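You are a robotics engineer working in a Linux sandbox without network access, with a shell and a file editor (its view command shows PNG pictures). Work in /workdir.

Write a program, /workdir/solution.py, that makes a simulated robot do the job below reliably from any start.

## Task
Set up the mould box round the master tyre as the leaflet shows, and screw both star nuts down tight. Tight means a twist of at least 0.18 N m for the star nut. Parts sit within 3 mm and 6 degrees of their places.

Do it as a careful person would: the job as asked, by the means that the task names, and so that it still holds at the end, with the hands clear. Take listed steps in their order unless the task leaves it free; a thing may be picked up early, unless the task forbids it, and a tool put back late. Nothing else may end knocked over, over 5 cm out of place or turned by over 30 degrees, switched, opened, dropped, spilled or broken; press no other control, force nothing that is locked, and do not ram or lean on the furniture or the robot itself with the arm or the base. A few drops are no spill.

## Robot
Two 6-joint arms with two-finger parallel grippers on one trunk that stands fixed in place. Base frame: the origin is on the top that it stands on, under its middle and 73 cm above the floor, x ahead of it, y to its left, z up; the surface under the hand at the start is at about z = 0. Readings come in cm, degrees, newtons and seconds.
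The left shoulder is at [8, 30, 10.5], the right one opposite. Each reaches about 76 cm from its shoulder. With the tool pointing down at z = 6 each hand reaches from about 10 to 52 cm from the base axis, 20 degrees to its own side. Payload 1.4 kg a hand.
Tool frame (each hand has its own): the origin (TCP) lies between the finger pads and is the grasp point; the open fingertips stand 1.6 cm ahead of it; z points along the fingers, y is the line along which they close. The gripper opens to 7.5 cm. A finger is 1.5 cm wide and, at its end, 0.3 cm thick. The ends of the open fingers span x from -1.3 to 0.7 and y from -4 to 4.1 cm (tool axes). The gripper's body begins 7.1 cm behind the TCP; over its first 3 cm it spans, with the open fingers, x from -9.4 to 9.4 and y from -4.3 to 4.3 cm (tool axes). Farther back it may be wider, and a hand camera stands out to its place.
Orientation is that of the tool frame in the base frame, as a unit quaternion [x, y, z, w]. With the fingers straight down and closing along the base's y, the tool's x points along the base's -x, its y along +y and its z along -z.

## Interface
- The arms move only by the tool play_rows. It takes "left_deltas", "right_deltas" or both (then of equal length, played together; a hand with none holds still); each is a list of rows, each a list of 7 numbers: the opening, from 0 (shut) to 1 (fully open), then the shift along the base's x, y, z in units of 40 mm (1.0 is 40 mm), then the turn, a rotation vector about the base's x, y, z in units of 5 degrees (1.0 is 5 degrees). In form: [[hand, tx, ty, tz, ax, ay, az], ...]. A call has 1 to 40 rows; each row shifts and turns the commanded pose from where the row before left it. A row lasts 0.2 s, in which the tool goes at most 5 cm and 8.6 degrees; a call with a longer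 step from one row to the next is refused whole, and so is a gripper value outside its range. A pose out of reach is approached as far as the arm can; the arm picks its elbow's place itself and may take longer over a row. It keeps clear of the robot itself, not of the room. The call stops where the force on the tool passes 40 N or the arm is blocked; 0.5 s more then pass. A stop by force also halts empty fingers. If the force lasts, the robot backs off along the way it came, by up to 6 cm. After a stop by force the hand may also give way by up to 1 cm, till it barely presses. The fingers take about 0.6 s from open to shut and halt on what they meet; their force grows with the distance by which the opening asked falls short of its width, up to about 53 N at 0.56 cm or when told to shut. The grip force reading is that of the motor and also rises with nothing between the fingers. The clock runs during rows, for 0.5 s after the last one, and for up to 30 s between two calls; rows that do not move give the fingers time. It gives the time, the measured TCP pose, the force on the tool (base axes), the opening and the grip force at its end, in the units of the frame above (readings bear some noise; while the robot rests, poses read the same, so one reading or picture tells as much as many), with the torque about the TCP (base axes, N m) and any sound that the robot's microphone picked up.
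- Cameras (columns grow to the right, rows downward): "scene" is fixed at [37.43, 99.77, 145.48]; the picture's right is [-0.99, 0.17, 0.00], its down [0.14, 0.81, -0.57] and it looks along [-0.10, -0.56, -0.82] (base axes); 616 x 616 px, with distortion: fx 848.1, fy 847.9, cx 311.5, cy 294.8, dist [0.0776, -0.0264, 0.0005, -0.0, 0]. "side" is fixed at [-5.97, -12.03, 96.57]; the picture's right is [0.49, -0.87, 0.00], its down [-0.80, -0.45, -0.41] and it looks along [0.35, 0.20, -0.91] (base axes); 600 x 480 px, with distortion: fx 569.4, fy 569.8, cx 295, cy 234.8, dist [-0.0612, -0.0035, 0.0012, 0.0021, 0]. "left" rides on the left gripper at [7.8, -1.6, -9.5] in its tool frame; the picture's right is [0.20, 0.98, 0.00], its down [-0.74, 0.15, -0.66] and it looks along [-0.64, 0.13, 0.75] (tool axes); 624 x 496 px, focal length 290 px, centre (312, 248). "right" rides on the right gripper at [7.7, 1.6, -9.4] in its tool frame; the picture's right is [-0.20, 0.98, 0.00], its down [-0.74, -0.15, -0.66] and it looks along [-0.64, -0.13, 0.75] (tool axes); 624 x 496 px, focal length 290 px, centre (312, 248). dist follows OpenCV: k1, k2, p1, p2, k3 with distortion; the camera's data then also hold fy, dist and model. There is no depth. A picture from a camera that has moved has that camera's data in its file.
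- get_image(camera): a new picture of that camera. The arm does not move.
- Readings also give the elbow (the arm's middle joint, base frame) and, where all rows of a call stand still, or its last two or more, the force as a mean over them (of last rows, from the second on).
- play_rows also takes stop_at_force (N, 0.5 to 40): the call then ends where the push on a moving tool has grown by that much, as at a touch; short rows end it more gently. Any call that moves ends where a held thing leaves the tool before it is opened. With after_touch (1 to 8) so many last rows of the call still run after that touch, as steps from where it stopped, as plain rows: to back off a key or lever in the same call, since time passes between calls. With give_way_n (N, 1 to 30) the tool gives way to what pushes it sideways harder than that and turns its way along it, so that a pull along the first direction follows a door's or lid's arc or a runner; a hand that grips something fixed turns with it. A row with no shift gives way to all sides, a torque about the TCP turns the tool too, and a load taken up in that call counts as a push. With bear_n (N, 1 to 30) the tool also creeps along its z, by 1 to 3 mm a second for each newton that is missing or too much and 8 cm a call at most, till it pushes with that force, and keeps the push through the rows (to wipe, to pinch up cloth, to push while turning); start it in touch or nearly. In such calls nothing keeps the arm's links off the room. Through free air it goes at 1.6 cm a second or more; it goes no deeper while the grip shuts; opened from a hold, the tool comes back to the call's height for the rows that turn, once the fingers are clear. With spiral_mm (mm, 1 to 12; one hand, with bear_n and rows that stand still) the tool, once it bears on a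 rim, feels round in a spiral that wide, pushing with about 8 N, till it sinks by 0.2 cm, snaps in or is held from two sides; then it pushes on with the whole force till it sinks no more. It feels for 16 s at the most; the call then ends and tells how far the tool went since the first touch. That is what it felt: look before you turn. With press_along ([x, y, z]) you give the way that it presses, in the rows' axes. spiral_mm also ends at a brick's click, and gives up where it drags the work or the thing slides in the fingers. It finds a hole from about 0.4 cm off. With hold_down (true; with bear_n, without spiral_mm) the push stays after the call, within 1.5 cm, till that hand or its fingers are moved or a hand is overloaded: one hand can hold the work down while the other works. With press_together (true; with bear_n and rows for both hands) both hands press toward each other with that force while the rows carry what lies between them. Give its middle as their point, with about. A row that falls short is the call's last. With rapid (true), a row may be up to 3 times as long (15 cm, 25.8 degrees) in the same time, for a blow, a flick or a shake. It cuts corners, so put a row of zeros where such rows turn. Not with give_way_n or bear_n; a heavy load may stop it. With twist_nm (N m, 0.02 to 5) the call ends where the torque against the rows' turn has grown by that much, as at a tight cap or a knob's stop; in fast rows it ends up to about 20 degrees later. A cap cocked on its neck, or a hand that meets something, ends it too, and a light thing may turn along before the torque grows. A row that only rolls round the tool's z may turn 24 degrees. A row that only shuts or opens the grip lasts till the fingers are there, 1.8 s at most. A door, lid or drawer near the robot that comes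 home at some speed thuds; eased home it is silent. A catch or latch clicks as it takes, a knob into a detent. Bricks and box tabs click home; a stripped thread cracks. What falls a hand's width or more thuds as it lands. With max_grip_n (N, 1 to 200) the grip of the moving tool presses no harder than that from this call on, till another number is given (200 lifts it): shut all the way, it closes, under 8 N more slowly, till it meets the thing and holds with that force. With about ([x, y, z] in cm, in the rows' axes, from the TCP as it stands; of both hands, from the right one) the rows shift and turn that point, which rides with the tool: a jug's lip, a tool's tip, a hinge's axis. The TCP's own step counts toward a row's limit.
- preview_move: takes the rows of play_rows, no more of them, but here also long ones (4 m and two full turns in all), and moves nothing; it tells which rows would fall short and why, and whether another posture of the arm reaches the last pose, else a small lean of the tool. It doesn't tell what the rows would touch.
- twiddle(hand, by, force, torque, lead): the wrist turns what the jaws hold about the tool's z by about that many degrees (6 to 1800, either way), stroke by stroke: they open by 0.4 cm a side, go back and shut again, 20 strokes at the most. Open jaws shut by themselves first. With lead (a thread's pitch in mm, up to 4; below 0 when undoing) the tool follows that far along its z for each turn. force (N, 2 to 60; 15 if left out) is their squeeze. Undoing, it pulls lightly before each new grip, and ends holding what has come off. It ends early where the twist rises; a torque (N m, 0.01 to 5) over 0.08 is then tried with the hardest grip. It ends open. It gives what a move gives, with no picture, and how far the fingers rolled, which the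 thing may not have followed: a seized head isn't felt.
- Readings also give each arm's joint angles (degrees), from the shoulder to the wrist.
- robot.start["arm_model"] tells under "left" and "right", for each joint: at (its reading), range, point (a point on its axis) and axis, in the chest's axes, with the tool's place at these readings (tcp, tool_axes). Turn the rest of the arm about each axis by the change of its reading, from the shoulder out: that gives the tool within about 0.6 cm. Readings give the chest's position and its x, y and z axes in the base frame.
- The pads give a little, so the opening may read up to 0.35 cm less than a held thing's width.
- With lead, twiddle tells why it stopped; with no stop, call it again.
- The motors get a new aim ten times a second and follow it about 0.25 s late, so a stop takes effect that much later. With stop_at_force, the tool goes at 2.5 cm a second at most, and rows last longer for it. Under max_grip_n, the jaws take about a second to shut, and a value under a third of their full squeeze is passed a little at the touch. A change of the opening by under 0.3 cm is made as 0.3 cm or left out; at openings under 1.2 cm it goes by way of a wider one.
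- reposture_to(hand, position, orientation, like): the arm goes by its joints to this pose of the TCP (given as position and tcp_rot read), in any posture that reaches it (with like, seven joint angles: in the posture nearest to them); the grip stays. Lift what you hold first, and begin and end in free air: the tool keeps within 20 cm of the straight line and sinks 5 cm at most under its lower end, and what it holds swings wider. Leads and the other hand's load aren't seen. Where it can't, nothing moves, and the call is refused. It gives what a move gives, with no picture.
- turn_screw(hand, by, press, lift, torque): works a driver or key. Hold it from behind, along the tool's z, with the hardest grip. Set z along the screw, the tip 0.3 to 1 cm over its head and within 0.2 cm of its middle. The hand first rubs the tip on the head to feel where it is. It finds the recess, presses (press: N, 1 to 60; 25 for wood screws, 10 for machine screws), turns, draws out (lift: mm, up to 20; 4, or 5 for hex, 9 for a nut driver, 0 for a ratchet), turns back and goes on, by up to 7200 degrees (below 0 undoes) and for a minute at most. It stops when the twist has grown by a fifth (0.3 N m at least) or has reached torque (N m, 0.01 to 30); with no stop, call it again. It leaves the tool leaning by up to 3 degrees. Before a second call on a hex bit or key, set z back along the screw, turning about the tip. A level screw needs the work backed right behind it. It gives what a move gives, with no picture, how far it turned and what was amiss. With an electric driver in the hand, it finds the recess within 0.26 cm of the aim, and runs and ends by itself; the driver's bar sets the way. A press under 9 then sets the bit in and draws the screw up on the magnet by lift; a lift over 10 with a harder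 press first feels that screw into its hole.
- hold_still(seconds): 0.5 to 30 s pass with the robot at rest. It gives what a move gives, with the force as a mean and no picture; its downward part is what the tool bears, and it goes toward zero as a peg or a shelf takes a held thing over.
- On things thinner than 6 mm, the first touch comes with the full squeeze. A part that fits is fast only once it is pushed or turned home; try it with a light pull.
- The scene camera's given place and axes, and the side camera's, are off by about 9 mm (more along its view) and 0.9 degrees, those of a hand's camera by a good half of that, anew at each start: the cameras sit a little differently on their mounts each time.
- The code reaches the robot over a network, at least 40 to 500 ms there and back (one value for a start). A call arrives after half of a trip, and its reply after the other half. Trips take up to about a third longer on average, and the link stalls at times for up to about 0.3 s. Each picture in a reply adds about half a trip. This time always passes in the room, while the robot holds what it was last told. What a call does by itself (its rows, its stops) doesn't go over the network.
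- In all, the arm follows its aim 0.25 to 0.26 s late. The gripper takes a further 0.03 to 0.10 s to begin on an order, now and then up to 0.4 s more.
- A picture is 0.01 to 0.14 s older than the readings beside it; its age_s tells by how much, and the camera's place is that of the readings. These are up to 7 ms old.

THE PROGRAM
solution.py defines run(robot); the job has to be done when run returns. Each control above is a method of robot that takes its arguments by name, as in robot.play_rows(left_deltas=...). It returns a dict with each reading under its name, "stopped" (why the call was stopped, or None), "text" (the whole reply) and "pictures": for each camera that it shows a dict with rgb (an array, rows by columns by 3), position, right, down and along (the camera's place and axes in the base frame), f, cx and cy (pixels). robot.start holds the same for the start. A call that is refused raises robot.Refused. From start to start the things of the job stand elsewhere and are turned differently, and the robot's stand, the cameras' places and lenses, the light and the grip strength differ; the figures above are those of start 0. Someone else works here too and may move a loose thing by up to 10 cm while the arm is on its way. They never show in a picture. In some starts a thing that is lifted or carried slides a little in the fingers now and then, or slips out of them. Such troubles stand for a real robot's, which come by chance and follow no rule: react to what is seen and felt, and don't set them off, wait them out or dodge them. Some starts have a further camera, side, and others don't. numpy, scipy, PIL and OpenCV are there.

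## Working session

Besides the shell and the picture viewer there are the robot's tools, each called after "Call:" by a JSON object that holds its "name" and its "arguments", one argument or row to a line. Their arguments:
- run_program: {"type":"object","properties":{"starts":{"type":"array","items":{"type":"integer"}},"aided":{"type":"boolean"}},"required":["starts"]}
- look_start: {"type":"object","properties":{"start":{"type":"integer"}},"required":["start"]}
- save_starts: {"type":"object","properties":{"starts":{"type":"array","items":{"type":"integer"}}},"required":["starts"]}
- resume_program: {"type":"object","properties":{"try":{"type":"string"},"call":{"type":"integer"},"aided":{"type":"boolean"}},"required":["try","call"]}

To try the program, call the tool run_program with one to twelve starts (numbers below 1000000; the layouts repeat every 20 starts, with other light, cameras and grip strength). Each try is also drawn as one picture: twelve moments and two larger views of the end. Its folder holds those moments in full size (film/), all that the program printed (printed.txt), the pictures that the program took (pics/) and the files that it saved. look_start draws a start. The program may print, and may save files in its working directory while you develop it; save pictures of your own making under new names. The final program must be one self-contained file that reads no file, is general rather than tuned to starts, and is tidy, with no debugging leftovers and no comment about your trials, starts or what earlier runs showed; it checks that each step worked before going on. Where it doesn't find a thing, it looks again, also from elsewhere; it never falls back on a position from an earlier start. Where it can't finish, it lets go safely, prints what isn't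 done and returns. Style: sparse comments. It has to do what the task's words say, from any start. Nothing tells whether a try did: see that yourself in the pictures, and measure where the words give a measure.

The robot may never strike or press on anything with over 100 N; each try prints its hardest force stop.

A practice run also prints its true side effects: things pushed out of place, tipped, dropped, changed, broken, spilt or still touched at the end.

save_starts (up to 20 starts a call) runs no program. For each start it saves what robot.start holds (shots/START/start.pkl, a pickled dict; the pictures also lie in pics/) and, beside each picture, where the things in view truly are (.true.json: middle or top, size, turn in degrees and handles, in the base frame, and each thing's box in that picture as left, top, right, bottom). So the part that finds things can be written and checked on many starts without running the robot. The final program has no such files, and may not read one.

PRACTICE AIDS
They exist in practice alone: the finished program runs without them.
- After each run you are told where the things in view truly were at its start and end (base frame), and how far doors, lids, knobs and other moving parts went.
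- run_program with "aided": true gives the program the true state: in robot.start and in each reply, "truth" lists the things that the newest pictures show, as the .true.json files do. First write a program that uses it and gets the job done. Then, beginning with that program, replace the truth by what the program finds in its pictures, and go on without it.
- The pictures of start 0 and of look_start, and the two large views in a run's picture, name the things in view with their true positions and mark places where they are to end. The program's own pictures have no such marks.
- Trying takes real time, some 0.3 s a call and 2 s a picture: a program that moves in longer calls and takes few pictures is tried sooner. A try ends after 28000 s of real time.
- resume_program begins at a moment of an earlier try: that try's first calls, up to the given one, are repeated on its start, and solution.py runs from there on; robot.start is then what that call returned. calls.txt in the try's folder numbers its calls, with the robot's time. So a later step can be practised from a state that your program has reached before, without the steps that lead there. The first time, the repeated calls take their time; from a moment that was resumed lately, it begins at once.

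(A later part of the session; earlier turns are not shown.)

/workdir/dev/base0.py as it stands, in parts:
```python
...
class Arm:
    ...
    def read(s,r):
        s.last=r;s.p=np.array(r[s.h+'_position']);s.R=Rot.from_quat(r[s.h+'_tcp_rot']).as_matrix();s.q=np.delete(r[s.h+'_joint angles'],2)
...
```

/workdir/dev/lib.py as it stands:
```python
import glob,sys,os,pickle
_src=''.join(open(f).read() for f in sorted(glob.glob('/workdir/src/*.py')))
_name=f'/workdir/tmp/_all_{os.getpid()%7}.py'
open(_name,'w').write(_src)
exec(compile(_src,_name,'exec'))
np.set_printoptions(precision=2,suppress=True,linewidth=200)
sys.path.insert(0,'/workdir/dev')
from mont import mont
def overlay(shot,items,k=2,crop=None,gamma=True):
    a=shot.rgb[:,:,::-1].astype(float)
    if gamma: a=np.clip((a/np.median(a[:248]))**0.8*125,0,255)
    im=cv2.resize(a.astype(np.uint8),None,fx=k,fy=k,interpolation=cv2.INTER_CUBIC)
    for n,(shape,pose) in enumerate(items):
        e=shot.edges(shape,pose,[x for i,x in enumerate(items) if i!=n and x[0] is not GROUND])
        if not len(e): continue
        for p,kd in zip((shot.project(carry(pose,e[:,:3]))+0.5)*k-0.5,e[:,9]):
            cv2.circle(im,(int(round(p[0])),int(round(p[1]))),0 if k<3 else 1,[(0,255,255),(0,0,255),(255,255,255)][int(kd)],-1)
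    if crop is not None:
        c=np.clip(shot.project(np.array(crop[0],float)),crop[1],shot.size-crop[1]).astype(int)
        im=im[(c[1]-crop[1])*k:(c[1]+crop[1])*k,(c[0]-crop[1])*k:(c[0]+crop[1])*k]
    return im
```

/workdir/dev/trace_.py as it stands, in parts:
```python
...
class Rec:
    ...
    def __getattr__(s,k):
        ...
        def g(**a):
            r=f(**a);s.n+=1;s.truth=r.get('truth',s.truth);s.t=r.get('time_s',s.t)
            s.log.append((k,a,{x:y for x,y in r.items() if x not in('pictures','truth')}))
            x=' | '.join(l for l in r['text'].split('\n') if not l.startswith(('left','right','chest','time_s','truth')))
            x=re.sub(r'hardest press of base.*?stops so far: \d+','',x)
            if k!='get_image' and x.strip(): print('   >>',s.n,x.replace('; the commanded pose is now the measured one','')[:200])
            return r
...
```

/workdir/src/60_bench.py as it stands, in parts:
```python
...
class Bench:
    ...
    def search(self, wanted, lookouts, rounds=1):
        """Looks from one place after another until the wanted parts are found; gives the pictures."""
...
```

```bash
cd /workdir; for s in 24 22 44 9; do echo == $s; grep -h "^step\|Trouble\|>>\|Error\|END" runs/024_start$s/log.txt | python -c "
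import sys,re
cur=None;out=[]
for l in sys.stdin:
    w=l.split()
    if w[0]!='step': out.append('\n'+l.rstrip()[:150]);cur=None;continue
    if w[1]!=cur: cur=w[1];out.append('\n'+cur+' ');n=0
    if float(w[6])>.2 or n%4==0: out.append('%s:%d '%(w[2],100*float(w[6])))
    n+=1
print(''.join(out))"; done
```

```text
== 24

A 1999:4 2004:5 2016:11 2028:7 2040:6 2052:9 2064:6 2076:6 2087:4 2100:9 2111:5 2123:11 2135:7 2147:22 2159:24 2162:26 2165:22 2172:26 2175:26 2177:27 2180:28 2184:28 
    raise Trouble('the nut on the stud was not seen')
lib.Trouble: the nut on the stud was not seen
 304  490s  END real 663s
== 22

   >> 1 head pan, tilt: [10.2, 52.0]
   >> 2 head pan, tilt: [10.2, 52.0]
   >> 3 head pan, tilt: [10.2, 52.0]
   >> 4 head pan, tilt: [10.2, 52.0]
   >> 6 head pan, tilt: [10.2, 52.0]
   >> 8 head pan, tilt: [10.2, 52.0]
   >> 10 head pan, tilt: [10.2, 52.0]
   >> 13 head pan, tilt: [10.2, 52.0]
   >> 14 head pan, tilt: [10.2, 52.0]
   >> 16 head pan, tilt: [10.2, 52.0]
   >> 18 head pan, tilt: [10.2, 52.0]
   >> 21 head pan, tilt: [10.2, 52.0]
   >> 23 head pan, tilt: [10.2, 52.0]
   >> 25 head pan, tilt: [10.2, 52.0]
   >> 27 head pan, tilt: [10.2, 52.0]
   >> 29 head pan, tilt: [10.2, 52.0]
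   >> 31 head pan, tilt: [10.2, 52.0]
   >> 32 head pan, tilt: [10.2, 52.0]
   >> 34 head pan, tilt: [10.2, 52.0]
   >> 36 head pan, tilt: [10.2, 52.0]
   >> 37 head pan, tilt: [10.2, 52.0]
   >> 39 head pan, tilt: [10.2, 52.0]
   >> 41 head pan, tilt: [10.2, 52.0]
   >> 43 head pan, tilt: [10.2, 52.0]
   >> 45 head pan, tilt: [10.2, 52.0]
   >> 46 head pan, tilt: [10.2, 52.0]
   >> 48 head pan, tilt: [10.2, 52.0]
   >> 50 head pan, tilt: [10.2, 52.0]
   >> 51 head pan, tilt: [10.2, 52.0]
   >> 52 head pan, tilt: [10.2, 52.0]
   >> 53 head pan, tilt: [10.2, 52.0]
   >> 54 head pan, tilt: [10.2, 52.0]
   >> 55 head pan, tilt: [10.2, 52.0]
   >> 56 head pan, tilt: [10.2, 52.0]
   >> 57 head pan, tilt: [10.2, 52.0]
   >> 58 head pan, tilt: [10.2, 52.0]
   >> 59 head pan, tilt: [10.2, 52.0]
Trouble: the fingers missed the tyre
   >> 60 head pan, tilt: [10.2, 52.0]
   >> 62 head pan, tilt: [10.2, 52.0]
   >> 64 head pan, tilt: [10.2, 52.0]
   >> 66 head pan, tilt: [10.2, 52.0]
   >> 68 head pan, tilt: [10.2, 52.0]
   >> 69 head pan, tilt: [10.2, 52.0]
   >> 70 head pan, tilt: [10.2, 52.0]
   >> 71 head pan, tilt: [10.2, 52.0]
   >> 72 head pan, tilt: [10.2, 52.0]
   >> 73 head pan, tilt: [10.2, 52.0]
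   >> 74 head pan, tilt: [10.2, 52.0]
   >> 75 head pan, tilt: [10.2, 52.0]
   >> 77 head pan, tilt: [10.2, 52.0]
   >> 79 head pan, tilt: [10.2, 52.0]
   >> 81 head pan, tilt: [10.2, 52.0]
   >> 82 head pan, tilt: [10.2, 52.0]
   >> 83 head pan, tilt: [10.2, 52.0]
   >> 84 head pan, tilt: [10.2, 52.0]
   >> 85 head pan, tilt: [10.2, 52.0]
   >> 86 head pan, tilt: [10.2, 52.0]
   >> 87 head pan, tilt: [10.2, 52.0]
   >> 88 head pan, tilt: [10.2, 52.0]
   >> 89 head pan, tilt: [10.2, 52.0]
   >> 90 head pan, tilt: [10.2, 52.0]
   >> 91 head pan, tilt: [10.2, 52.0]
   >> 92 head pan, tilt: [10.2, 52.0]
   >> 93 head pan, tilt: [10.2, 52.0]
   >> 94 head pan, tilt: [10.2, 52.0]
   >> 95 head pan, tilt: [10.2, 52.0]
   >> 97 head pan, tilt: [10.2, 52.0]
   >> 99 head pan, tilt: [10.2, 52.0]
   >> 101 head pan, tilt: [10.2, 52.0]
   >> 103 head pan, tilt: [10.2, 52.0]
   >> 104 head pan, tilt: [10.2, 52.0]
   >> 105 head pan, tilt: [10.2, 52.0]
   >> 106 head pan, tilt: [10.2, 52.0]
   >> 107 head pan, tilt: [10.2, 52.0]
   >> 108 head pan, tilt: [10.2, 52.0]
   >> 109 head pan, tilt: [10.2, 52.0]
   >> 110 head pan, tilt: [10.2, 52.0]
   >> 112 head pan, tilt: [10.2, 52.0]
   >> 113 head pan, tilt: [10.2, 52.0]
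   >> 116 head pan, tilt: [10.2, 52.0]
   >> 117 head pan, tilt: [10.2, 52.0]
   >> 120 head pan, tilt: [10.2, 52.0]
   >> 121 head pan, tilt: [10.2, 52.0]
   >> 122 head pan, tilt: [10.2, 52.0]
   >> 123 head pan, tilt: [10.2, 52.0]
   >> 124 head pan, tilt: [10.2, 52.0]
   >> 125 head pan, tilt: [10.2, 52.0]
   >> 126 head pan, tilt: [10.2, 52.0]
   >> 127 head pan, tilt: [10.2, 52.0]
   >> 128 head pan, tilt: [10.2, 52.0]
   >> 129 head pan, tilt: [10.2, 52.0]
   >> 130 head pan, tilt: [10.2, 52.0]
   >> 131 head pan, tilt: [10.2, 52.0]
   >> 132 head pan, tilt: [10.2, 52.0]
   >> 133 head pan, tilt: [10.2, 52.0]
   >> 134 head pan, tilt: [10.2, 52.0]
   >> 135 head pan, tilt: [10.2, 52.0]
   >> 136 head pan, tilt: [10.2, 52.0]
   >> 137 head pan, tilt: [10.2, 52.0]
   >> 138 head pan, tilt: [10.2, 52.0]
   >> 139 head pan, tilt: [10.2, 52.0]
   >> 140 head pan, tilt: [10.2, 52.0]
   >> 141 head pan, tilt: [10.2, 52.0]
   >> 142 head pan, tilt: [10.2, 52.0]
   >> 144 head pan, tilt: [10.2, 52.0]
   >> 146 head pan, tilt: [10.2, 52.0]
   >> 147 head pan, tilt: [10.2, 52.0]
   >> 148 head pan, tilt: [10.2, 52.0]
   >> 149 head pan, tilt: [10.2, 52.0]
   >> 150 head pan, tilt: [10.2, 52.0]
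   >> 151 head pan, tilt: [10.2, 52.0]
   >> 152 head pan, tilt: [10.2, 52.0]
   >> 153 head pan, tilt: [10.2, 52.0]
   >> 155 head pan, tilt: [10.2, 52.0]
   >> 156 head pan, tilt: [10.2, 52.0]
   >> 159 head pan, tilt: [10.2, 52.0]
   >> 160 head pan, tilt: [10.2, 52.0]
   >> 161 head pan, tilt: [10.2, 52.0]
   >> 164 head pan, tilt: [10.2, 52.0]
   >> 165 head pan, tilt: [10.2, 52.0]
   >> 166 head pan, tilt: [10.2, 52.0]
   >> 169 head pan, tilt: [10.2, 52.0]
   >> 170 head pan, tilt: [10.2, 52.0]
   >> 171 head pan, tilt: [10.2, 52.0]
   >> 172 head pan, tilt: [10.2, 52.0]
   >> 173 head pan, tilt: [10.2, 52.0]
   >> 174 head pan, tilt: [10.2, 52.0]
   >> 175 head pan, tilt: [10.2, 52.0]
   >> 176 head pan, tilt: [10.2, 52.0]
   >> 177 head pan, tilt: [10.2, 52.0]
   >> 178 head pan, tilt: [10.2, 52.0]
   >> 179 head pan, tilt: [10.2, 52.0]
   >> 180 head pan, tilt: [10.2, 52.0]
   >> 181 head pan, tilt: [10.2, 52.0]
   >> 182 head pan, tilt: [10.2, 52.0]
   >> 183 head pan, tilt: [10.2, 52.0]
   >> 185 head pan, tilt: [10.2, 52.0]
   >> 187 head pan, tilt: [10.2, 52.0]
   >> 189 head pan, tilt: [10.2, 52.0]
   >> 191 head pan, tilt: [10.2, 52.0]
   >> 192 head pan, tilt: [10.2, 52.0]
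   >> 193 head pan, tilt: [10.2, 52.0]
   >> 194 head pan, tilt: [10.2, 52.0]
   >> 195 head pan, tilt: [10.2, 52.0]
   >> 196 head pan, tilt: [10.2, 52.0]
   >> 197 head pan, tilt: [10.2, 52.0]
   >> 198 head pan, tilt: [10.2, 52.0]
   >> 199 head pan, tilt: [10.2, 52.0]
   >> 200 head pan, tilt: [10.2, 52.0]
   >> 201 head pan, tilt: [10.2, 52.0]
   >> 202 head pan, tilt: [10.2, 52.0]
   >> 203 head pan, tilt: [10.2, 52.0]
   >> 205 head pan, tilt: [10.2, 52.0]
   >> 206 head pan, tilt: [10.2, 52.0]
   >> 209 head pan, tilt: [10.2, 52.0]
   >> 210 head pan, tilt: [10.2, 52.0]
   >> 213 head pan, tilt: [10.2, 52.0]
   >> 214 head pan, tilt: [10.2, 52.0]
   >> 215 head pan, tilt: [10.2, 52.0]
   >> 216 head pan, tilt: [10.2, 52.0]
   >> 217 head pan, tilt: [10.2, 52.0]
   >> 218 head pan, tilt: [10.2, 52.0]
   >> 219 head pan, tilt: [10.2, 52.0]
   >> 220 head pan, tilt: [10.2, 52.0]
   >> 221 head pan, tilt: [10.2, 52.0]
   >> 222 head pan, tilt: [10.2, 52.0]
   >> 223 head pan, tilt: [10.2, 52.0]
   >> 224 head pan, tilt: [10.2, 52.0]
   >> 225 head pan, tilt: [10.2, 52.0]
   >> 226 head pan, tilt: [10.2, 52.0]
   >> 229 head pan, tilt: [10.2, 52.0]
   >> 230 head pan, tilt: [10.2, 52.0]
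   >> 231 head pan, tilt: [10.2, 52.0]
   >> 232 head pan, tilt: [10.2, 52.0]
   >> 233 head pan, tilt: [10.2, 52.0]
   >> 234 head pan, tilt: [10.2, 52.0]
   >> 235 head pan, tilt: [10.2, 52.0]
   >> 236 head pan, tilt: [10.2, 52.0]
   >> 237 head pan, tilt: [10.2, 52.0]
   >> 238 head pan, tilt: [10.2, 52.0]
   >> 239 head pan, tilt: [10.2, 52.0]
   >> 240 head pan, tilt: [10.2, 52.0]
   >> 241 head pan, tilt: [10.2, 52.0]
   >> 242 head pan, tilt: [10.2, 52.0]
   >> 243 head pan, tilt: [10.2, 52.0]
   >> 245 head pan, tilt: [10.2, 52.0]
   >> 247 head pan, tilt: [10.2, 52.0]
   >> 248 head pan, tilt: [10.2, 52.0]
   >> 249 head pan, tilt: [10.2, 52.0]
   >> 250 head pan, tilt: [10.2, 52.0]
   >> 251 head pan, tilt: [10.2, 52.0]
   >> 252 head pan, tilt: [10.2, 52.0]
   >> 253 head pan, tilt: [10.2, 52.0]
   >> 254 head pan, tilt: [10.2, 52.0]
   >> 255 head pan, tilt: [10.2, 52.0]
   >> 257 head pan, tilt: [10.2, 52.0]
   >> 258 head pan, tilt: [10.2, 52.0]
   >> 261 head pan, tilt: [10.2, 52.0]
   >> 262 head pan, tilt: [10.2, 52.0]
   >> 265 head pan, tilt: [10.2, 52.0]
   >> 266 head pan, tilt: [10.2, 52.0]
   >> 267 head pan, tilt: [10.2, 52.0]
   >> 268 head pan, tilt: [10.2, 52.0]
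   >> 269 head pan, tilt: [10.2, 52.0]
   >> 270 head pan, tilt: [10.2, 52.0]
   >> 271 head pan, tilt: [10.2, 52.0]
   >> 272 head pan, tilt: [10.2, 52.0]
   >> 273 head pan, tilt: [10.2, 52.0]
   >> 274 head pan, tilt: [10.2, 52.0]
   >> 275 head pan, tilt: [10.2, 52.0]
   >> 276 head pan, tilt: [10.2, 52.0]
   >> 277 head pan, tilt: [10.2, 52.0]
   >> 278 head pan, tilt: [10.2, 52.0]
   >> 279 head pan, tilt: [10.2, 52.0]
   >> 282 head pan, tilt: [10.2, 52.0]
   >> 283 head pan, tilt: [10.2, 52.0]
   >> 284 head pan, tilt: [10.2, 52.0]
   >> 285 head pan, tilt: [10.2, 52.0]
   >> 286 head pan, tilt: [10.2, 52.0]
   >> 287 head pan, tilt: [10.2, 52.0]
   >> 288 head pan, tilt: [10.2, 52.0]
   >> 289 head pan, tilt: [10.2, 52.0]
   >> 290 head pan, tilt: [10.2, 52.0]
   >> 291 head pan, tilt: [10.2, 52.0]
   >> 292 head pan, tilt: [10.2, 52.0]
   >> 293 head pan, tilt: [10.2, 52.0]
   >> 294 head pan, tilt: [10.2, 52.0]
   >> 295 head pan, tilt: [10.2, 52.0]
   >> 296 head pan, tilt: [10.2, 52.0]
   >> 298 head pan, tilt: [10.2, 52.0]
   >> 300 head pan, tilt: [10.2, 52.0]
   >> 302 head pan, tilt: [10.2, 52.0]
   >> 304 head pan, tilt: [10.2, 52.0]
   >> 305 head pan, tilt: [10.2, 52.0]
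   >> 306 head pan, tilt: [10.2, 52.0]
   >> 307 head pan, tilt: [10.2, 52.0]
   >> 308 head pan, tilt: [10.2, 52.0]
   >> 309 head pan, tilt: [10.2, 52.0]
   >> 310 head pan, tilt: [10.2, 52.0]
   >> 311 head pan, tilt: [10.2, 52.0]
   >> 312 head pan, tilt: [10.2, 52.0]
   >> 313 head pan, tilt: [10.2, 52.0]
   >> 314 head pan, tilt: [10.2, 52.0]
   >> 315 head pan, tilt: [10.2, 52.0]
   >> 317 head pan, tilt: [10.2, 52.0]
   >> 319 head pan, tilt: [10.2, 52.0]
   >> 320 head pan, tilt: [10.2, 52.0]
   >> 322 head pan, tilt: [10.2, 52.0]
   >> 323 head pan, tilt: [10.2, 52.0]
   >> 324 head pan, tilt: [10.2, 52.0]
   >> 325 head pan, tilt: [10.2, 52.0]
   >> 326 head pan, tilt: [10.2, 52.0]
   >> 327 head pan, tilt: [10.2, 52.0]
   >> 328 head pan, tilt: [10.2, 52.0]
   >> 329 head pan, tilt: [10.2, 52.0]
   >> 330 head pan, tilt: [10.2, 52.0]
   >> 331 head pan, tilt: [10.2, 52.0]
   >> 332 head pan, tilt: [10.2, 52.0]
   >> 333 head pan, tilt: [10.2, 52.0]
   >> 334 head pan, tilt: [10.2, 52.0]
   >> 335 head pan, tilt: [10.2, 52.0]
   >> 336 head pan, tilt: [10.2, 52.0]
   >> 337 head pan, tilt: [10.2, 52.0]
   >> 338 head pan, tilt: [10.2, 52.0]
   >> 339 head pan, tilt: [10.2, 52.0]
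   >> 341 head pan, tilt: [10.2, 52.0]
   >> 343 head pan, tilt: [10.2, 52.0]
   >> 345 head pan, tilt: [10.2, 52.0]
   >> 347 head pan, tilt: [10.2, 52.0]
   >> 348 head pan, tilt: [10.2, 52.0]
   >> 349 head pan, tilt: [10.2, 52.0]
   >> 350 head pan, tilt: [10.2, 52.0]
   >> 351 head pan, tilt: [10.2, 52.0]
   >> 352 head pan, tilt: [10.2, 52.0]
   >> 353 head pan, tilt: [10.2, 52.0]
   >> 354 head pan, tilt: [10.2, 52.0]
   >> 355 head pan, tilt: [10.2, 52.0]
   >> 356 head pan, tilt: [10.2, 52.0]
   >> 357 head pan, tilt: [10.2, 52.0]
   >> 358 head pan, tilt: [10.2, 52.0]
   >> 359 head pan, tilt: [10.2, 52.0]
   >> 360 head pan, tilt: [10.2, 52.0]
   >> 362 head pan, tilt: [10.2, 52.0]
   >> 364 head pan, tilt: [10.2, 52.0]
   >> 365 head pan, tilt: [10.2, 52.0]
   >> 367 head pan, tilt: [10.2, 52.0]
   >> 368 head pan, tilt: [10.2, 52.0]
   >> 369 head pan, tilt: [10.2, 52.0]
   >> 370 head pan, tilt: [10.2, 52.0]
   >> 371 head pan, tilt: [10.2, 52.0]
   >> 372 head pan, tilt: [10.2, 52.0]
   >> 373 head pan, tilt: [10.2, 52.0]
   >> 374 head pan, tilt: [10.2, 52.0]
   >> 375 head pan, tilt: [10.2, 52.0]
   >> 376 head pan, tilt: [10.2, 52.0]
   >> 377 head pan, tilt: [10.2, 52.0]
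   >> 378 head pan, tilt: [10.2, 52.0]
   >> 379 head pan, tilt: [10.2, 52.0]
   >> 380 head pan, tilt: [10.2, 52.0]
   >> 381 head pan, tilt: [10.2, 52.0]
   >> 383 head pan, tilt: [10.2, 52.0]
   >> 385 head pan, tilt: [10.2, 52.0]
   >> 386 head pan, tilt: [10.2, 52.0]
   >> 387 head pan, tilt: [10.2, 52.0]
   >> 388 head pan, tilt: [10.2, 52.0]
   >> 389 head pan, tilt: [10.2, 52.0]
   >> 390 head pan, tilt: [10.2, 52.0]
   >> 391 head pan, tilt: [10.2, 52.0]
   >> 392 head pan, tilt: [10.2, 52.0]
   >> 393 head pan, tilt: [10.2, 52.0]
   >> 395 head pan, tilt: [10.2, 52.0]
   >> 397 head pan, tilt: [10.2, 52.0]
   >> 399 head pan, tilt: [10.2, 52.0]
   >> 400 head pan, tilt: [10.2, 52.0]
   >> 401 head pan, tilt: [10.2, 52.0]
   >> 402 head pan, tilt: [10.2, 52.0]
   >> 403 head pan, tilt: [10.2, 52.0]
   >> 404 head pan, tilt: [10.2, 52.0]
   >> 405 head pan, tilt: [10.2, 52.0]
   >> 406 head pan, tilt: [10.2, 52.0]
   >> 408 head pan, tilt: [10.2, 52.0]
   >> 409 head pan, tilt: [10.2, 52.0]
   >> 410 head pan, tilt: [10.2, 52.0]
   >> 411 head pan, tilt: [10.2, 52.0]
   >> 412 head pan, tilt: [10.2, 52.0]
   >> 413 head pan, tilt: [10.2, 52.0]
   >> 414 head pan, tilt: [10.2, 52.0]
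   >> 415 head pan, tilt: [10.2, 52.0]
   >> 416 head pan, tilt: [10.2, 52.0]
   >> 417 head pan, tilt: [10.2, 52.0]
   >> 418 head pan, tilt: [10.2, 52.0]
   >> 419 head pan, tilt: [10.2, 52.0]
   >> 420 head pan, tilt: [10.2, 52.0]
   >> 421 head pan, tilt: [10.2, 52.0]
   >> 422 head pan, tilt: [10.2, 52.0]
   >> 423 head pan, tilt: [10.2, 52.0]
   >> 425 head pan, tilt: [10.2, 52.0]
   >> 426 head pan, tilt: [10.2, 52.0]
   >> 427 head pan, tilt: [10.2, 52.0]
   >> 428 head pan, tilt: [10.2, 52.0]
   >> 429 head pan, tilt: [10.2, 52.0]
   >> 431 head pan, tilt: [10.2, 52.0]
   >> 432 head pan, tilt: [10.2, 52.0]
   >> 433 head pan, tilt: [10.2, 52.0]
   >> 434 head pan, tilt: [10.2, 52.0]
   >> 435 head pan, tilt: [10.2, 52.0]
   >> 436 head pan, tilt: [10.2, 52.0]
   >> 437 head pan, tilt: [10.2, 52.0]
   >> 439 head pan, tilt: [10.2, 52.0]
   >> 440 head pan, tilt: [10.2, 52.0]
   >> 441 head pan, tilt: [10.2, 52.0]
   >> 442 head pan, tilt: [10.2, 52.0]
   >> 443 head pan, tilt: [10.2, 52.0]
   >> 444 head pan, tilt: [10.2, 52.0]
   >> 445 head pan, tilt: [10.2, 52.0]
   >> 447 head pan, tilt: [10.2, 52.0]
   >> 448 head pan, tilt: [10.2, 52.0]
   >> 449 head pan, tilt: [10.2, 52.0]
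   >> 450 head pan, tilt: [10.2, 52.0]
   >> 451 head pan, tilt: [10.2, 52.0]
   >> 452 head pan, tilt: [10.2, 52.0]
   >> 454 head pan, tilt: [10.2, 52.0]
   >> 455 head pan, tilt: [10.2, 52.0]
   >> 456 head pan, tilt: [10.2, 52.0]
   >> 457 head pan, tilt: [10.2, 52.0]
   >> 458 head pan, tilt: [10.2, 52.0]
   >> 459 head pan, tilt: [10.2, 52.0]
   >> 461 head pan, tilt: [10.2, 52.0]
   >> 462 head pan, tilt: [10.2, 52.0]
   >> 463 head pan, tilt: [10.2, 52.0]
   >> 464 head pan, tilt: [10.2, 52.0]
   >> 465 head pan, tilt: [10.2, 52.0]
   >> 467 head pan, tilt: [10.2, 52.0]
   >> 468 head pan, tilt: [10.2, 52.0]
   >> 469 head pan, tilt: [10.2, 52.0]
   >> 470 head pan, tilt: [10.2, 52.0]
   >> 471 head pan, tilt: [10.2, 52.0]
   >> 472 head pan, tilt: [10.2, 52.0]
   >> 474 head pan, tilt: [10.2, 52.0]
   >> 475 head pan, tilt: [10.2, 52.0]
   >> 476 head pan, tilt: [10.2, 52.0]
   >> 477 head pan, tilt: [10.2, 52.0]
   >> 478 head pan, tilt: [10.2, 52.0]
   >> 479 head pan, tilt: [10.2, 52.0]
   >> 481 head pan, tilt: [10.2, 52.0]
   >> 482 head pan, tilt: [10.2, 52.0]
   >> 483 head pan, tilt: [10.2, 52.0]
   >> 484 head pan, tilt: [10.2, 52.0]
   >> 485 head pan, tilt: [10.2, 52.0]
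   >> 486 head pan, tilt: [10.2, 52.0]
   >> 487 head pan, tilt: [10.2, 52.0]
   >> 489 head pan, tilt: [10.2, 52.0]
   >> 490 head pan, tilt: [10.2, 52.0]
   >> 491 head pan, tilt: [10.2, 52.0]
   >> 492 head pan, tilt: [10.2, 52.0]
   >> 493 head pan, tilt: [10.2, 52.0]
   >> 495 head pan, tilt: [10.2, 52.0]
   >> 496 head pan, tilt: [10.2, 52.0]
   >> 497 head pan, tilt: [10.2, 52.0]
   >> 498 head pan, tilt: [10.2, 52.0]
   >> 499 head pan, tilt: [10.2, 52.0]
   >> 500 head pan, tilt: [10.2, 52.0]
   >> 501 head pan, tilt: [10.2, 52.0]
   >> 503 head pan, tilt: [10.2, 52.0]
   >> 504 head pan, tilt: [10.2, 52.0]
   >> 505 head pan, tilt: [10.2, 52.0]
   >> 506 head pan, tilt: [10.2, 52.0]
   >> 507 head pan, tilt: [10.2, 52.0]
A 1949:8 
   >> 508 head pan, tilt: [10.2, 52.0]
A 1952:6 
   >> 509 head pan, tilt: [10.2, 52.0]
A 1954:3 
   >> 510 head pan, tilt: [10.2, 52.0]
A 1957:7 
   >> 511 head pan, tilt: [10.2, 52.0]
A 1960:6 
   >> 512 head pan, tilt: [10.2, 52.0]
A 1963:8 
   >> 513 head pan, tilt: [10.2, 52.0]
A 1966:6 
   >> 514 head pan, tilt: [10.2, 52.0]
A 1968:9 
   >> 515 head pan, tilt: [10.2, 52.0]
A 1971:5 
   >> 516 head pan, tilt: [10.2, 52.0]
A 1974:9 
   >> 517 head pan, tilt: [10.2, 52.0]
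A 1977:2 
   >> 518 head pan, tilt: [10.2, 52.0]
A 1980:4 
   >> 519 head pan, tilt: [10.2, 52.0]
A 1983:9 
   >> 520 head pan, tilt: [10.2, 52.0]
A 1985:7 
   >> 521 head pan, tilt: [10.2, 52.0]
A 1988:6 
   >> 522 head pan, tilt: [10.2, 52.0]
   >> 523 head pan, tilt: [10.2, 52.0]
   >> 525 head pan, tilt: [10.2, 52.0]
   >> 526 head pan, tilt: [10.2, 52.0]
   >> 527 head pan, tilt: [10.2, 52.0]
   >> 528 head pan, tilt: [10.2, 52.0]
   >> 529 head pan, tilt: [10.2, 52.0]
   >> 530 head pan, tilt: [10.2, 52.0]
A 1988:-4 
   >> 531 head pan, tilt: [10.2, 52.0]
A 1990:4 
   >> 532 head pan, tilt: [10.2, 52.0]
A 1993:9 
   >> 533 head pan, tilt: [10.2, 52.0]
A 1996:9 
   >> 534 head pan, tilt: [10.2, 52.0]
A 1999:6 
   >> 535 head pan, tilt: [10.2, 52.0]
A 2001:6 
   >> 536 head pan, tilt: [10.2, 52.0]
A 2004:10 
   >> 537 head pan, tilt: [10.2, 52.0]
A 2007:13 
   >> 538 head pan, tilt: [10.2, 52.0]
A 2010:5 
   >> 539 head pan, tilt: [10.2, 52.0]
A 2013:10 
   >> 540 head pan, tilt: [10.2, 52.0]
A 2016:12 
   >> 541 head pan, tilt: [10.2, 52.0]
A 2019:9 
   >> 542 head pan, tilt: [10.2, 52.0]
A 2022:8 
   >> 543 head pan, tilt: [10.2, 52.0]
A 2025:9 
   >> 544 head pan, tilt: [10.2, 52.0]
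A 2028:7 
   >> 545 head pan, tilt: [10.2, 52.0]
A 2032:4 
   >> 546 head pan, tilt: [10.2, 52.0]
A 2034:8 
   >> 547 head pan, tilt: [10.2, 52.0]
A 2037:8 
   >> 548 head pan, tilt: [10.2, 52.0]
A 2040:8 
   >> 549 head pan, tilt: [10.2, 52.0]
A 2044:10 
   >> 550 head pan, tilt: [10.2, 52.0]
A 2046:9 
   >> 551 head pan, tilt: [10.2, 52.0]
A 2049:8 
   >> 552 head pan, tilt: [10.2, 52.0]
A 2052:8 
   >> 553 head pan, tilt: [10.2, 52.0]
A 2055:9 
   >> 554 head pan, tilt: [10.2, 52.0]
A 2058:6 
   >> 555 head pan, tilt: [10.2, 52.0]
A 2061:10 
   >> 556 head pan, tilt: [10.2, 52.0]
A 2064:7 
   >> 557 head pan, tilt: [10.2, 52.0]
A 2067:11 
   >> 558 head pan, tilt: [10.2, 52.0]
A 2070:7 
   >> 559 head pan, tilt: [10.2, 52.0]
A 2073:9 
   >> 560 head pan, tilt: [10.2, 52.0]
A 2076:6 
   >> 561 head pan, tilt: [10.2, 52.0]
A 2079:6 
   >> 562 head pan, tilt: [10.2, 52.0]
A 2082:5 
   >> 563 head pan, tilt: [10.2, 52.0]
A 2085:4 
   >> 564 head pan, tilt: [10.2, 52.0]
A 2088:8 
   >> 565 head pan, tilt: [10.2, 52.0]
A 2091:9 
   >> 566 head pan, tilt: [10.2, 52.0]
A 2094:6 
   >> 567 head pan, tilt: [10.2, 52.0]
A 2097:8 
   >> 568 head pan, tilt: [10.2, 52.0]
A 2100:1 
   >> 569 head pan, tilt: [10.2, 52.0]
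A 2103:7 
   >> 570 head pan, tilt: [10.2, 52.0]
A 2106:10 
   >> 571 head pan, tilt: [10.2, 52.0]
A 2109:7 
   >> 572 head pan, tilt: [10.2, 52.0]
A 2112:11 
   >> 573 head pan, tilt: [10.2, 52.0]
A 2114:8 
   >> 574 head pan, tilt: [10.2, 52.0]
A 2118:9 
   >> 575 head pan, tilt: [10.2, 52.0]
A 2121:3 
   >> 576 head pan, tilt: [10.2, 52.0]
A 2124:5 
   >> 577 head pan, tilt: [10.2, 52.0]
A 2127:6 
   >> 578 head pan, tilt: [10.2, 52.0]
A 2130:10 
   >> 579 head pan, tilt: [10.2, 52.0]
A 2132:4 
   >> 580 head pan, tilt: [10.2, 52.0]
A 2136:10 
   >> 581 head pan, tilt: [10.2, 52.0]
A 2139:8 
   >> 582 head pan, tilt: [10.2, 52.0]
A 2141:8 
   >> 583 head pan, tilt: [10.2, 52.0]
A 2145:2 
   >> 584 head pan, tilt: [10.2, 52.0]
A 2148:9 
   >> 585 head pan, tilt: [10.2, 52.0]
A 2151:10 
   >> 586 head pan, tilt: [10.2, 52.0]
A 2154:8 
   >> 587 head pan, tilt: [10.2, 52.0]
A 2157:9 
   >> 588 head pan, tilt: [10.2, 52.0]
A 2160:6 
   >> 589 head pan, tilt: [10.2, 52.0]
A 2163:11 
   >> 590 head pan, tilt: [10.2, 52.0]
A 2166:7 
   >> 591 head pan, tilt: [10.2, 52.0]
A 2169:8 
   >> 592 head pan, tilt: [10.2, 52.0]
   >> 593 head pan, tilt: [10.2, 52.0]
   >> 595 head pan, tilt: [10.2, 52.0]
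   >> 596 head pan, tilt: [10.2, 52.0]
   >> 597 head pan, tilt: [10.2, 52.0]
   >> 598 head pan, tilt: [10.2, 52.0]
A 2169:-1 
   >> 599 head pan, tilt: [10.2, 52.0]
A 2171:12 
   >> 600 head pan, tilt: [10.2, 52.0]
A 2174:7 
   >> 601 head pan, tilt: [10.2, 52.0]
A 2177:10 
   >> 602 head pan, tilt: [10.2, 52.0]
A 2179:5 
   >> 603 head pan, tilt: [10.2, 52.0]
A 2182:8 
   >> 604 head pan, tilt: [10.2, 52.0]
A 2185:9 
   >> 605 head pan, tilt: [10.2, 52.0]
A 2188:6 
   >> 606 head pan, tilt: [10.2, 52.0]
A 2191:6 
   >> 607 head pan, tilt: [10.2, 52.0]
A 2194:10 
   >> 608 head pan, tilt: [10.2, 52.0]
A 2197:6 
   >> 609 head pan, tilt: [10.2, 52.0]
A 2200:5 
   >> 610 head pan, tilt: [10.2, 52.0]
A 2203:13 
   >> 611 head pan, tilt: [10.2, 52.0]
A 2206:7 
   >> 612 head pan, tilt: [10.2, 52.0]
A 2209:8 
   >> 613 head pan, tilt: [10.2, 52.0]
A 2212:7 
   >> 614 head pan, tilt: [10.2, 52.0]
A 2215:11 
   >> 615 head pan, tilt: [10.2, 52.0]
A 2218:7 
   >> 616 head pan, tilt: [10.2, 52.0]
A 2221:11 
   >> 617 head pan, tilt: [10.2, 52.0]
A 2224:15 
   >> 618 head pan, tilt: [10.2, 52.0]
A 2227:7 
   >> 619 head pan, tilt: [10.2, 52.0]
A 2230:8 
   >> 620 head pan, tilt: [10.2, 52.0]
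A 2233:8 
   >> 621 head pan, tilt: [10.2, 52.0]
A 2236:10 
   >> 622 head pan, tilt: [10.2, 52.0]
A 2239:9 
   >> 623 head pan, tilt: [10.2, 52.0]
A 2242:8 
   >> 624 head pan, tilt: [10.2, 52.0]
A 2244:5 
   >> 625 head pan, tilt: [10.2, 52.0]
A 2247:4 
   >> 626 head pan, tilt: [10.2, 52.0]
A 2251:11 
   >> 627 head pan, tilt: [10.2, 52.0]
A 2253:4 
   >> 628 head pan, tilt: [10.2, 52.0]
A 2257:2 
   >> 629 head pan, tilt: [10.2, 52.0]
A 2259:9 
   >> 630 head pan, tilt: [10.2, 52.0]
A 2262:8 
   >> 631 head pan, tilt: [10.2, 52.0]
A 2265:7 
   >> 632 head pan, tilt: [10.2, 52.0]
A 2268:6 
   >> 633 head pan, tilt: [10.2, 52.0]
A 2271:12 
   >> 634 head pan, tilt: [10.2, 52.0]
A 2274:9 
   >> 635 head pan, tilt: [10.2, 52.0]
A 2277:2 
   >> 636 head pan, tilt: [10.2, 52.0]
A 2280:6 
   >> 637 head pan, tilt: [10.2, 52.0]
A 2283:8 
   >> 638 head pan, tilt: [10.2, 52.0]
A 2286:8 
   >> 639 head pan, tilt: [10.2, 52.0]
A 2289:3 
   >> 640 head pan, tilt: [10.2, 52.0]
A 2292:8 
   >> 641 head pan, tilt: [10.2, 52.0]
A 2295:9 
   >> 642 head pan, tilt: [10.2, 52.0]
A 2298:7 
   >> 643 head pan, tilt: [10.2, 52.0]
A 2301:12 
   >> 644 head pan, tilt: [10.2, 52.0]
A 2304:7 
   >> 645 head pan, tilt: [10.2, 52.0]
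A 2307:8 
   >> 646 head pan, tilt: [10.2, 52.0]
A 2310:8 
   >> 647 head pan, tilt: [10.2, 52.0]
A 2313:11 
   >> 648 head pan, tilt: [10.2, 52.0]
A 2316:8 
   >> 649 head pan, tilt: [10.2, 52.0]
A 2318:6 
   >> 650 head pan, tilt: [10.2, 52.0]
A 2321:7 
   >> 651 head pan, tilt: [10.2, 52.0]
A 2324:8 
   >> 652 head pan, tilt: [10.2, 52.0]
A 2327:4 
   >> 653 head pan, tilt: [10.2, 52.0]
A 2330:11 
   >> 654 head pan, tilt: [10.2, 52.0]
A 2333:6 
   >> 655 head pan, tilt: [10.2, 52.0]
A 2336:6 
   >> 656 head pan, tilt: [10.2, 52.0]
A 2339:11 
   >> 657 head pan, tilt: [10.2, 52.0]
A 2342:9 
   >> 658 head pan, tilt: [10.2, 52.0]
A 2345:5 
   >> 659 head pan, tilt: [10.2, 52.0]
A 2348:10 
   >> 660 head pan, tilt: [10.2, 52.0]
   >> 661 head pan, tilt: [10.2, 52.0]
   >> 663 head pan, tilt: [10.2, 52.0]
   >> 664 head pan, tilt: [10.2, 52.0]
   >> 665 head pan, tilt: [10.2, 52.0]
A 2348:-4 
   >> 666 head pan, tilt: [10.2, 52.0]
A 2349:8 
   >> 667 head pan, tilt: [10.2, 52.0]
A 2352:8 
   >> 668 head pan, tilt: [10.2, 52.0]
A 2355:9 
   >> 669 head pan, tilt: [10.2, 52.0]
A 2358:7 
   >> 670 head pan, tilt: [10.2, 52.0]
A 2361:9 
   >> 671 head pan, tilt: [10.2, 52.0]
A 2364:4 
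   >> 672 head pan, tilt: [10.2, 52.0]
A 2367:10 
   >> 673 head pan, tilt: [10.2, 52.0]
A 2369:9 
   >> 674 head pan, tilt: [10.2, 52.0]
A 2372:5 
   >> 675 head pan, tilt: [10.2, 52.0]
A 2375:10 
   >> 676 head pan, tilt: [10.2, 52.0]
A 2378:9 
   >> 677 head pan, tilt: [10.2, 52.0]
A 2381:6 
   >> 678 head pan, tilt: [10.2, 52.0]
A 2384:12 
   >> 679 head pan, tilt: [10.2, 52.0]
A 2386:9 
   >> 680 head pan, tilt: [10.2, 52.0]
A 2389:13 
   >> 681 head pan, tilt: [10.2, 52.0]
A 2393:8 
   >> 682 head pan, tilt: [10.2, 52.0]
A 2396:6 
   >> 683 head pan, tilt: [10.2, 52.0]
A 2398:8 
   >> 684 head pan, tilt: [10.2, 52.0]
   >> 685 head pan, tilt: [10.2, 52.0]
   >> 686 head pan, tilt: [10.2, 52.0]
   >> 687 head pan, tilt: [10.2, 52.0]
   >> 688 head pan, tilt: [10.2, 52.0]
   >> 689 head pan, tilt: [10.2, 52.0]
   >> 691 head pan, tilt: [10.2, 52.0]
   >> 692 head pan, tilt: [10.2, 52.0]
   >> 693 head pan, tilt: [10.2, 52.0]
   >> 694 head pan, tilt: [10.2, 52.0]
   >> 695 head pan, tilt: [10.2, 52.0]
   >> 697 head pan, tilt: [10.2, 52.0]
   >> 698 head pan, tilt: [10.2, 52.0]
   >> 699 head pan, tilt: [10.2, 52.0]
   >> 700 head pan, tilt: [10.2, 52.0]
   >> 701 head pan, tilt: [10.2, 52.0]
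   >> 703 head pan, tilt: [10.2, 52.0]
   >> 704 head pan, tilt: [10.2, 52.0]
   >> 705 head pan, tilt: [10.2, 52.0]
   >> 706 head pan, tilt: [10.2, 52.0]
   >> 707 head pan, tilt: [10.2, 52.0]
   >> 708 head pan, tilt: [10.2, 52.0]
   >> 710 head pan, tilt: [10.2, 52.0]
   >> 711 head pan, tilt: [10.2, 52.0]
   >> 712 head pan, tilt: [10.2, 52.0]
   >> 713 head pan, tilt: [10.2, 52.0]
   >> 714 head pan, tilt: [10.2, 52.0]
   >> 717 head pan, tilt: [10.2, 52.0]
   >> 718 head pan, tilt: [10.2, 52.0]
   >> 719 head pan, tilt: [10.2, 52.0]
   >> 720 head pan, tilt: [10.2, 52.0]
   >> 721 head pan, tilt: [10.2, 52.0]
   >> 722 head pan, tilt: [10.2, 52.0]
   >> 723 head pan, tilt: [10.2, 52.0]
   >> 724 head pan, tilt: [10.2, 52.0]
   >> 725 head pan, tilt: [10.2, 52.0]
    raise Trouble('the nut on the stud was not seen')
lib.Trouble: the nut on the stud was not seen
 727 1023s  END real 1522s
== 44

Trouble: the bar does not go into its place
Trouble: the bar does not go into its place
A 1949:10 1960:7 1972:8 1984:2 1996:8 
B 1949:3 1955:2 1966:4 1978:4 1990:2 1999:-2 2010:7 2021:5 2033:6 2045:7 2056:8 
A 1999:3 2010:6 2021:3 2033:4 2045:6 2057:3 
B 2059:9 2066:30 2069:27 2072:36 2075:26 2077:32 2080:35 2083:39 2086:52 2088:45 2091:52 2093:51 2096:59 2099:59 2101:72 
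A 2059:2 2070:11 2081:9 2093:15 2104:12 2116:10 
B 2101:-3 2102:25 2104:61 
A 2119:12 2130:14 2141:17 2144:21 2153:13 2165:14 2177:16 2189:16 2201:17 2206:23 2212:20 2218:25 2221:24 2224:25 2227:27 2236:19 2247:22 2257:25 2260:19 2265:28 2271:20 2274:22 2276:64 
B 2104:9 2105:50 2106:64 2109:67 2111:82 
 926 1555s  END real 2155s
== 9

B 1949:7 1959:8 1966:-3 1978:6 1990:6 2002:8 2014:8 2026:8 2037:6 2049:7 2061:10 2073:9 2085:13 2097:7 2109:7 2121:8 2133:9 2144:7 2153:5 2164:6 2176:9 2188:6 2200:12 2212:9 2223:10 2236:8 2248:11 2259:8 2271:8 2283:5 2295:11 2307:8 2319:8 2328:8 2340:6 2352:13 2363:7 2375:8 2387:13 2399:6 
    raise Trouble('the nut on the stud was not seen')
lib.Trouble: the nut on the stud was not seen
 672  886s  END real 1295s
```

```bash
cd /workdir; python - <<'E'
s=open('dev/trace_.py').read()
s=s.replace("'time_s','truth')))","'time_s','truth','head')))")
open('dev/trace_.py','w').write(s)
E
for s in 24 22 44 9; do echo == $s; grep -h " nut sh\|^stroke\|plan_strokes" runs/024_start$s/log.txt | python -c "
import sys,re
o=[]
for l in sys.stdin:
    if 'plan_' in l: o.append('\n ')
    elif l.startswith('stroke'): o.append('>%s%s '%tuple(l.split()[1:3]))
    else:
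        m=re.search(r'TRUE \(\S+ \S+ (\S+)\) yaw(\S+)',l);o.append('[%s %s]'%(m[1][:3],m[2]) if m else '[?]')
print(''.join(o))" | cut -c1-600; done; grep -il "crack" runs/024*/log.txt; grep -h "measure_nut" runs/023_start2/log.txt | head -2
```

```text
== 24

 [8.9 -130][8.9 -130]>A199 [8.8 30]>A379 [8.8 -149]>A560 [8.7 31]>A740 [8.7 -148]>A922 [8.6 31]>A1101 [8.6 -149]>A1282 [8.5 31]>A1462 [8.5 -148]>A1643 [8.4 30]>A1823 [8.4 -149]>A2003 [8.3 31]>A2184 
== 22

 [8.9 111][8.9 111]>A186 [8.8 -75]>A365 [8.8 106]>A547 [8.7 -74]>A728 [8.7 106]>A907 [8.6 -73]>A1087 [8.6 107]>A1268 [8.5 -74]>A1446 [8.5 108]>A1627 [8.4 -73]>A1808 [8.4 106]>A1988 [8.3 -74]>A2169 [8.3 106]>A2348 [8.2 -74]>A2398 
 [9.1 -173][9.1 -173]>B199 [9.1 -8]>B394 [9.1 156]>B570 [9.1 -23]>B750 
== 44

 [8.9 -130][8.9 -130]>A200 [8.8 31]>A380 [8.8 -149]>A560 [8.7 32]>A740 [8.7 -148]>A921 [8.6 31]>A1100 [8.6 -149]>A1281 [8.5 31]>A1462 [8.5 -149]>A1643 [8.4 31]>A1822 [8.4 -148]>A1999 
 [8.9 110][8.9 110]>B158 [8.8 -49]>B338 [8.8 131]>B517 [8.7 -49]>B696 [8.7 132]>B877 [8.6 -49]>B1056 [8.6 131]>B1236 [8.5 -49]>B1415 [8.5 132]>B1595 [8.4 -48]>B1775 [8.4 132]>B1955 [8.3 -49]>B1999 
 [8.3 -93][8.3 -93]>B2059 
 [8.3 34][8.3 34]>A2059 
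 [8.3 -153][8.3 -153]>B2101 
 [8.3 -27][8.3 -27]>A2119 
 [8.3 165][8.3 165]>B2104 
 [8.3 -87][8.3 -87]>A2276 
 [8.3 164][8.3 164]>B2111 
== 9

 [8.9 50][8.9 50]>B164 [8.8 -114]>B344 [8.8 66]>B525 [8.7 -114]>B705 [8.7 66]>B886 [8.6 -115]>B1065 [8.6 66]>B1246 [8.5 -115]>B1426 [8.5 65]>B1606 [8.4 -115]>B1787 [8.4 65]>B1967 [8.3 -114]>B2147 [8.3 67]>B2328 [8.2 -113]>B2399 
 [9.5 -131][9.3 -131]>A200 
 427  603s   measure_nut: #83 0.69 -99 TRUE (0.00 7.20 8.90) yaw110 tilt0 
 433  608s   measure_nut: #84 0.68 -99 TRUE (0.00 7.20 8.90) yaw110 tilt0 
```

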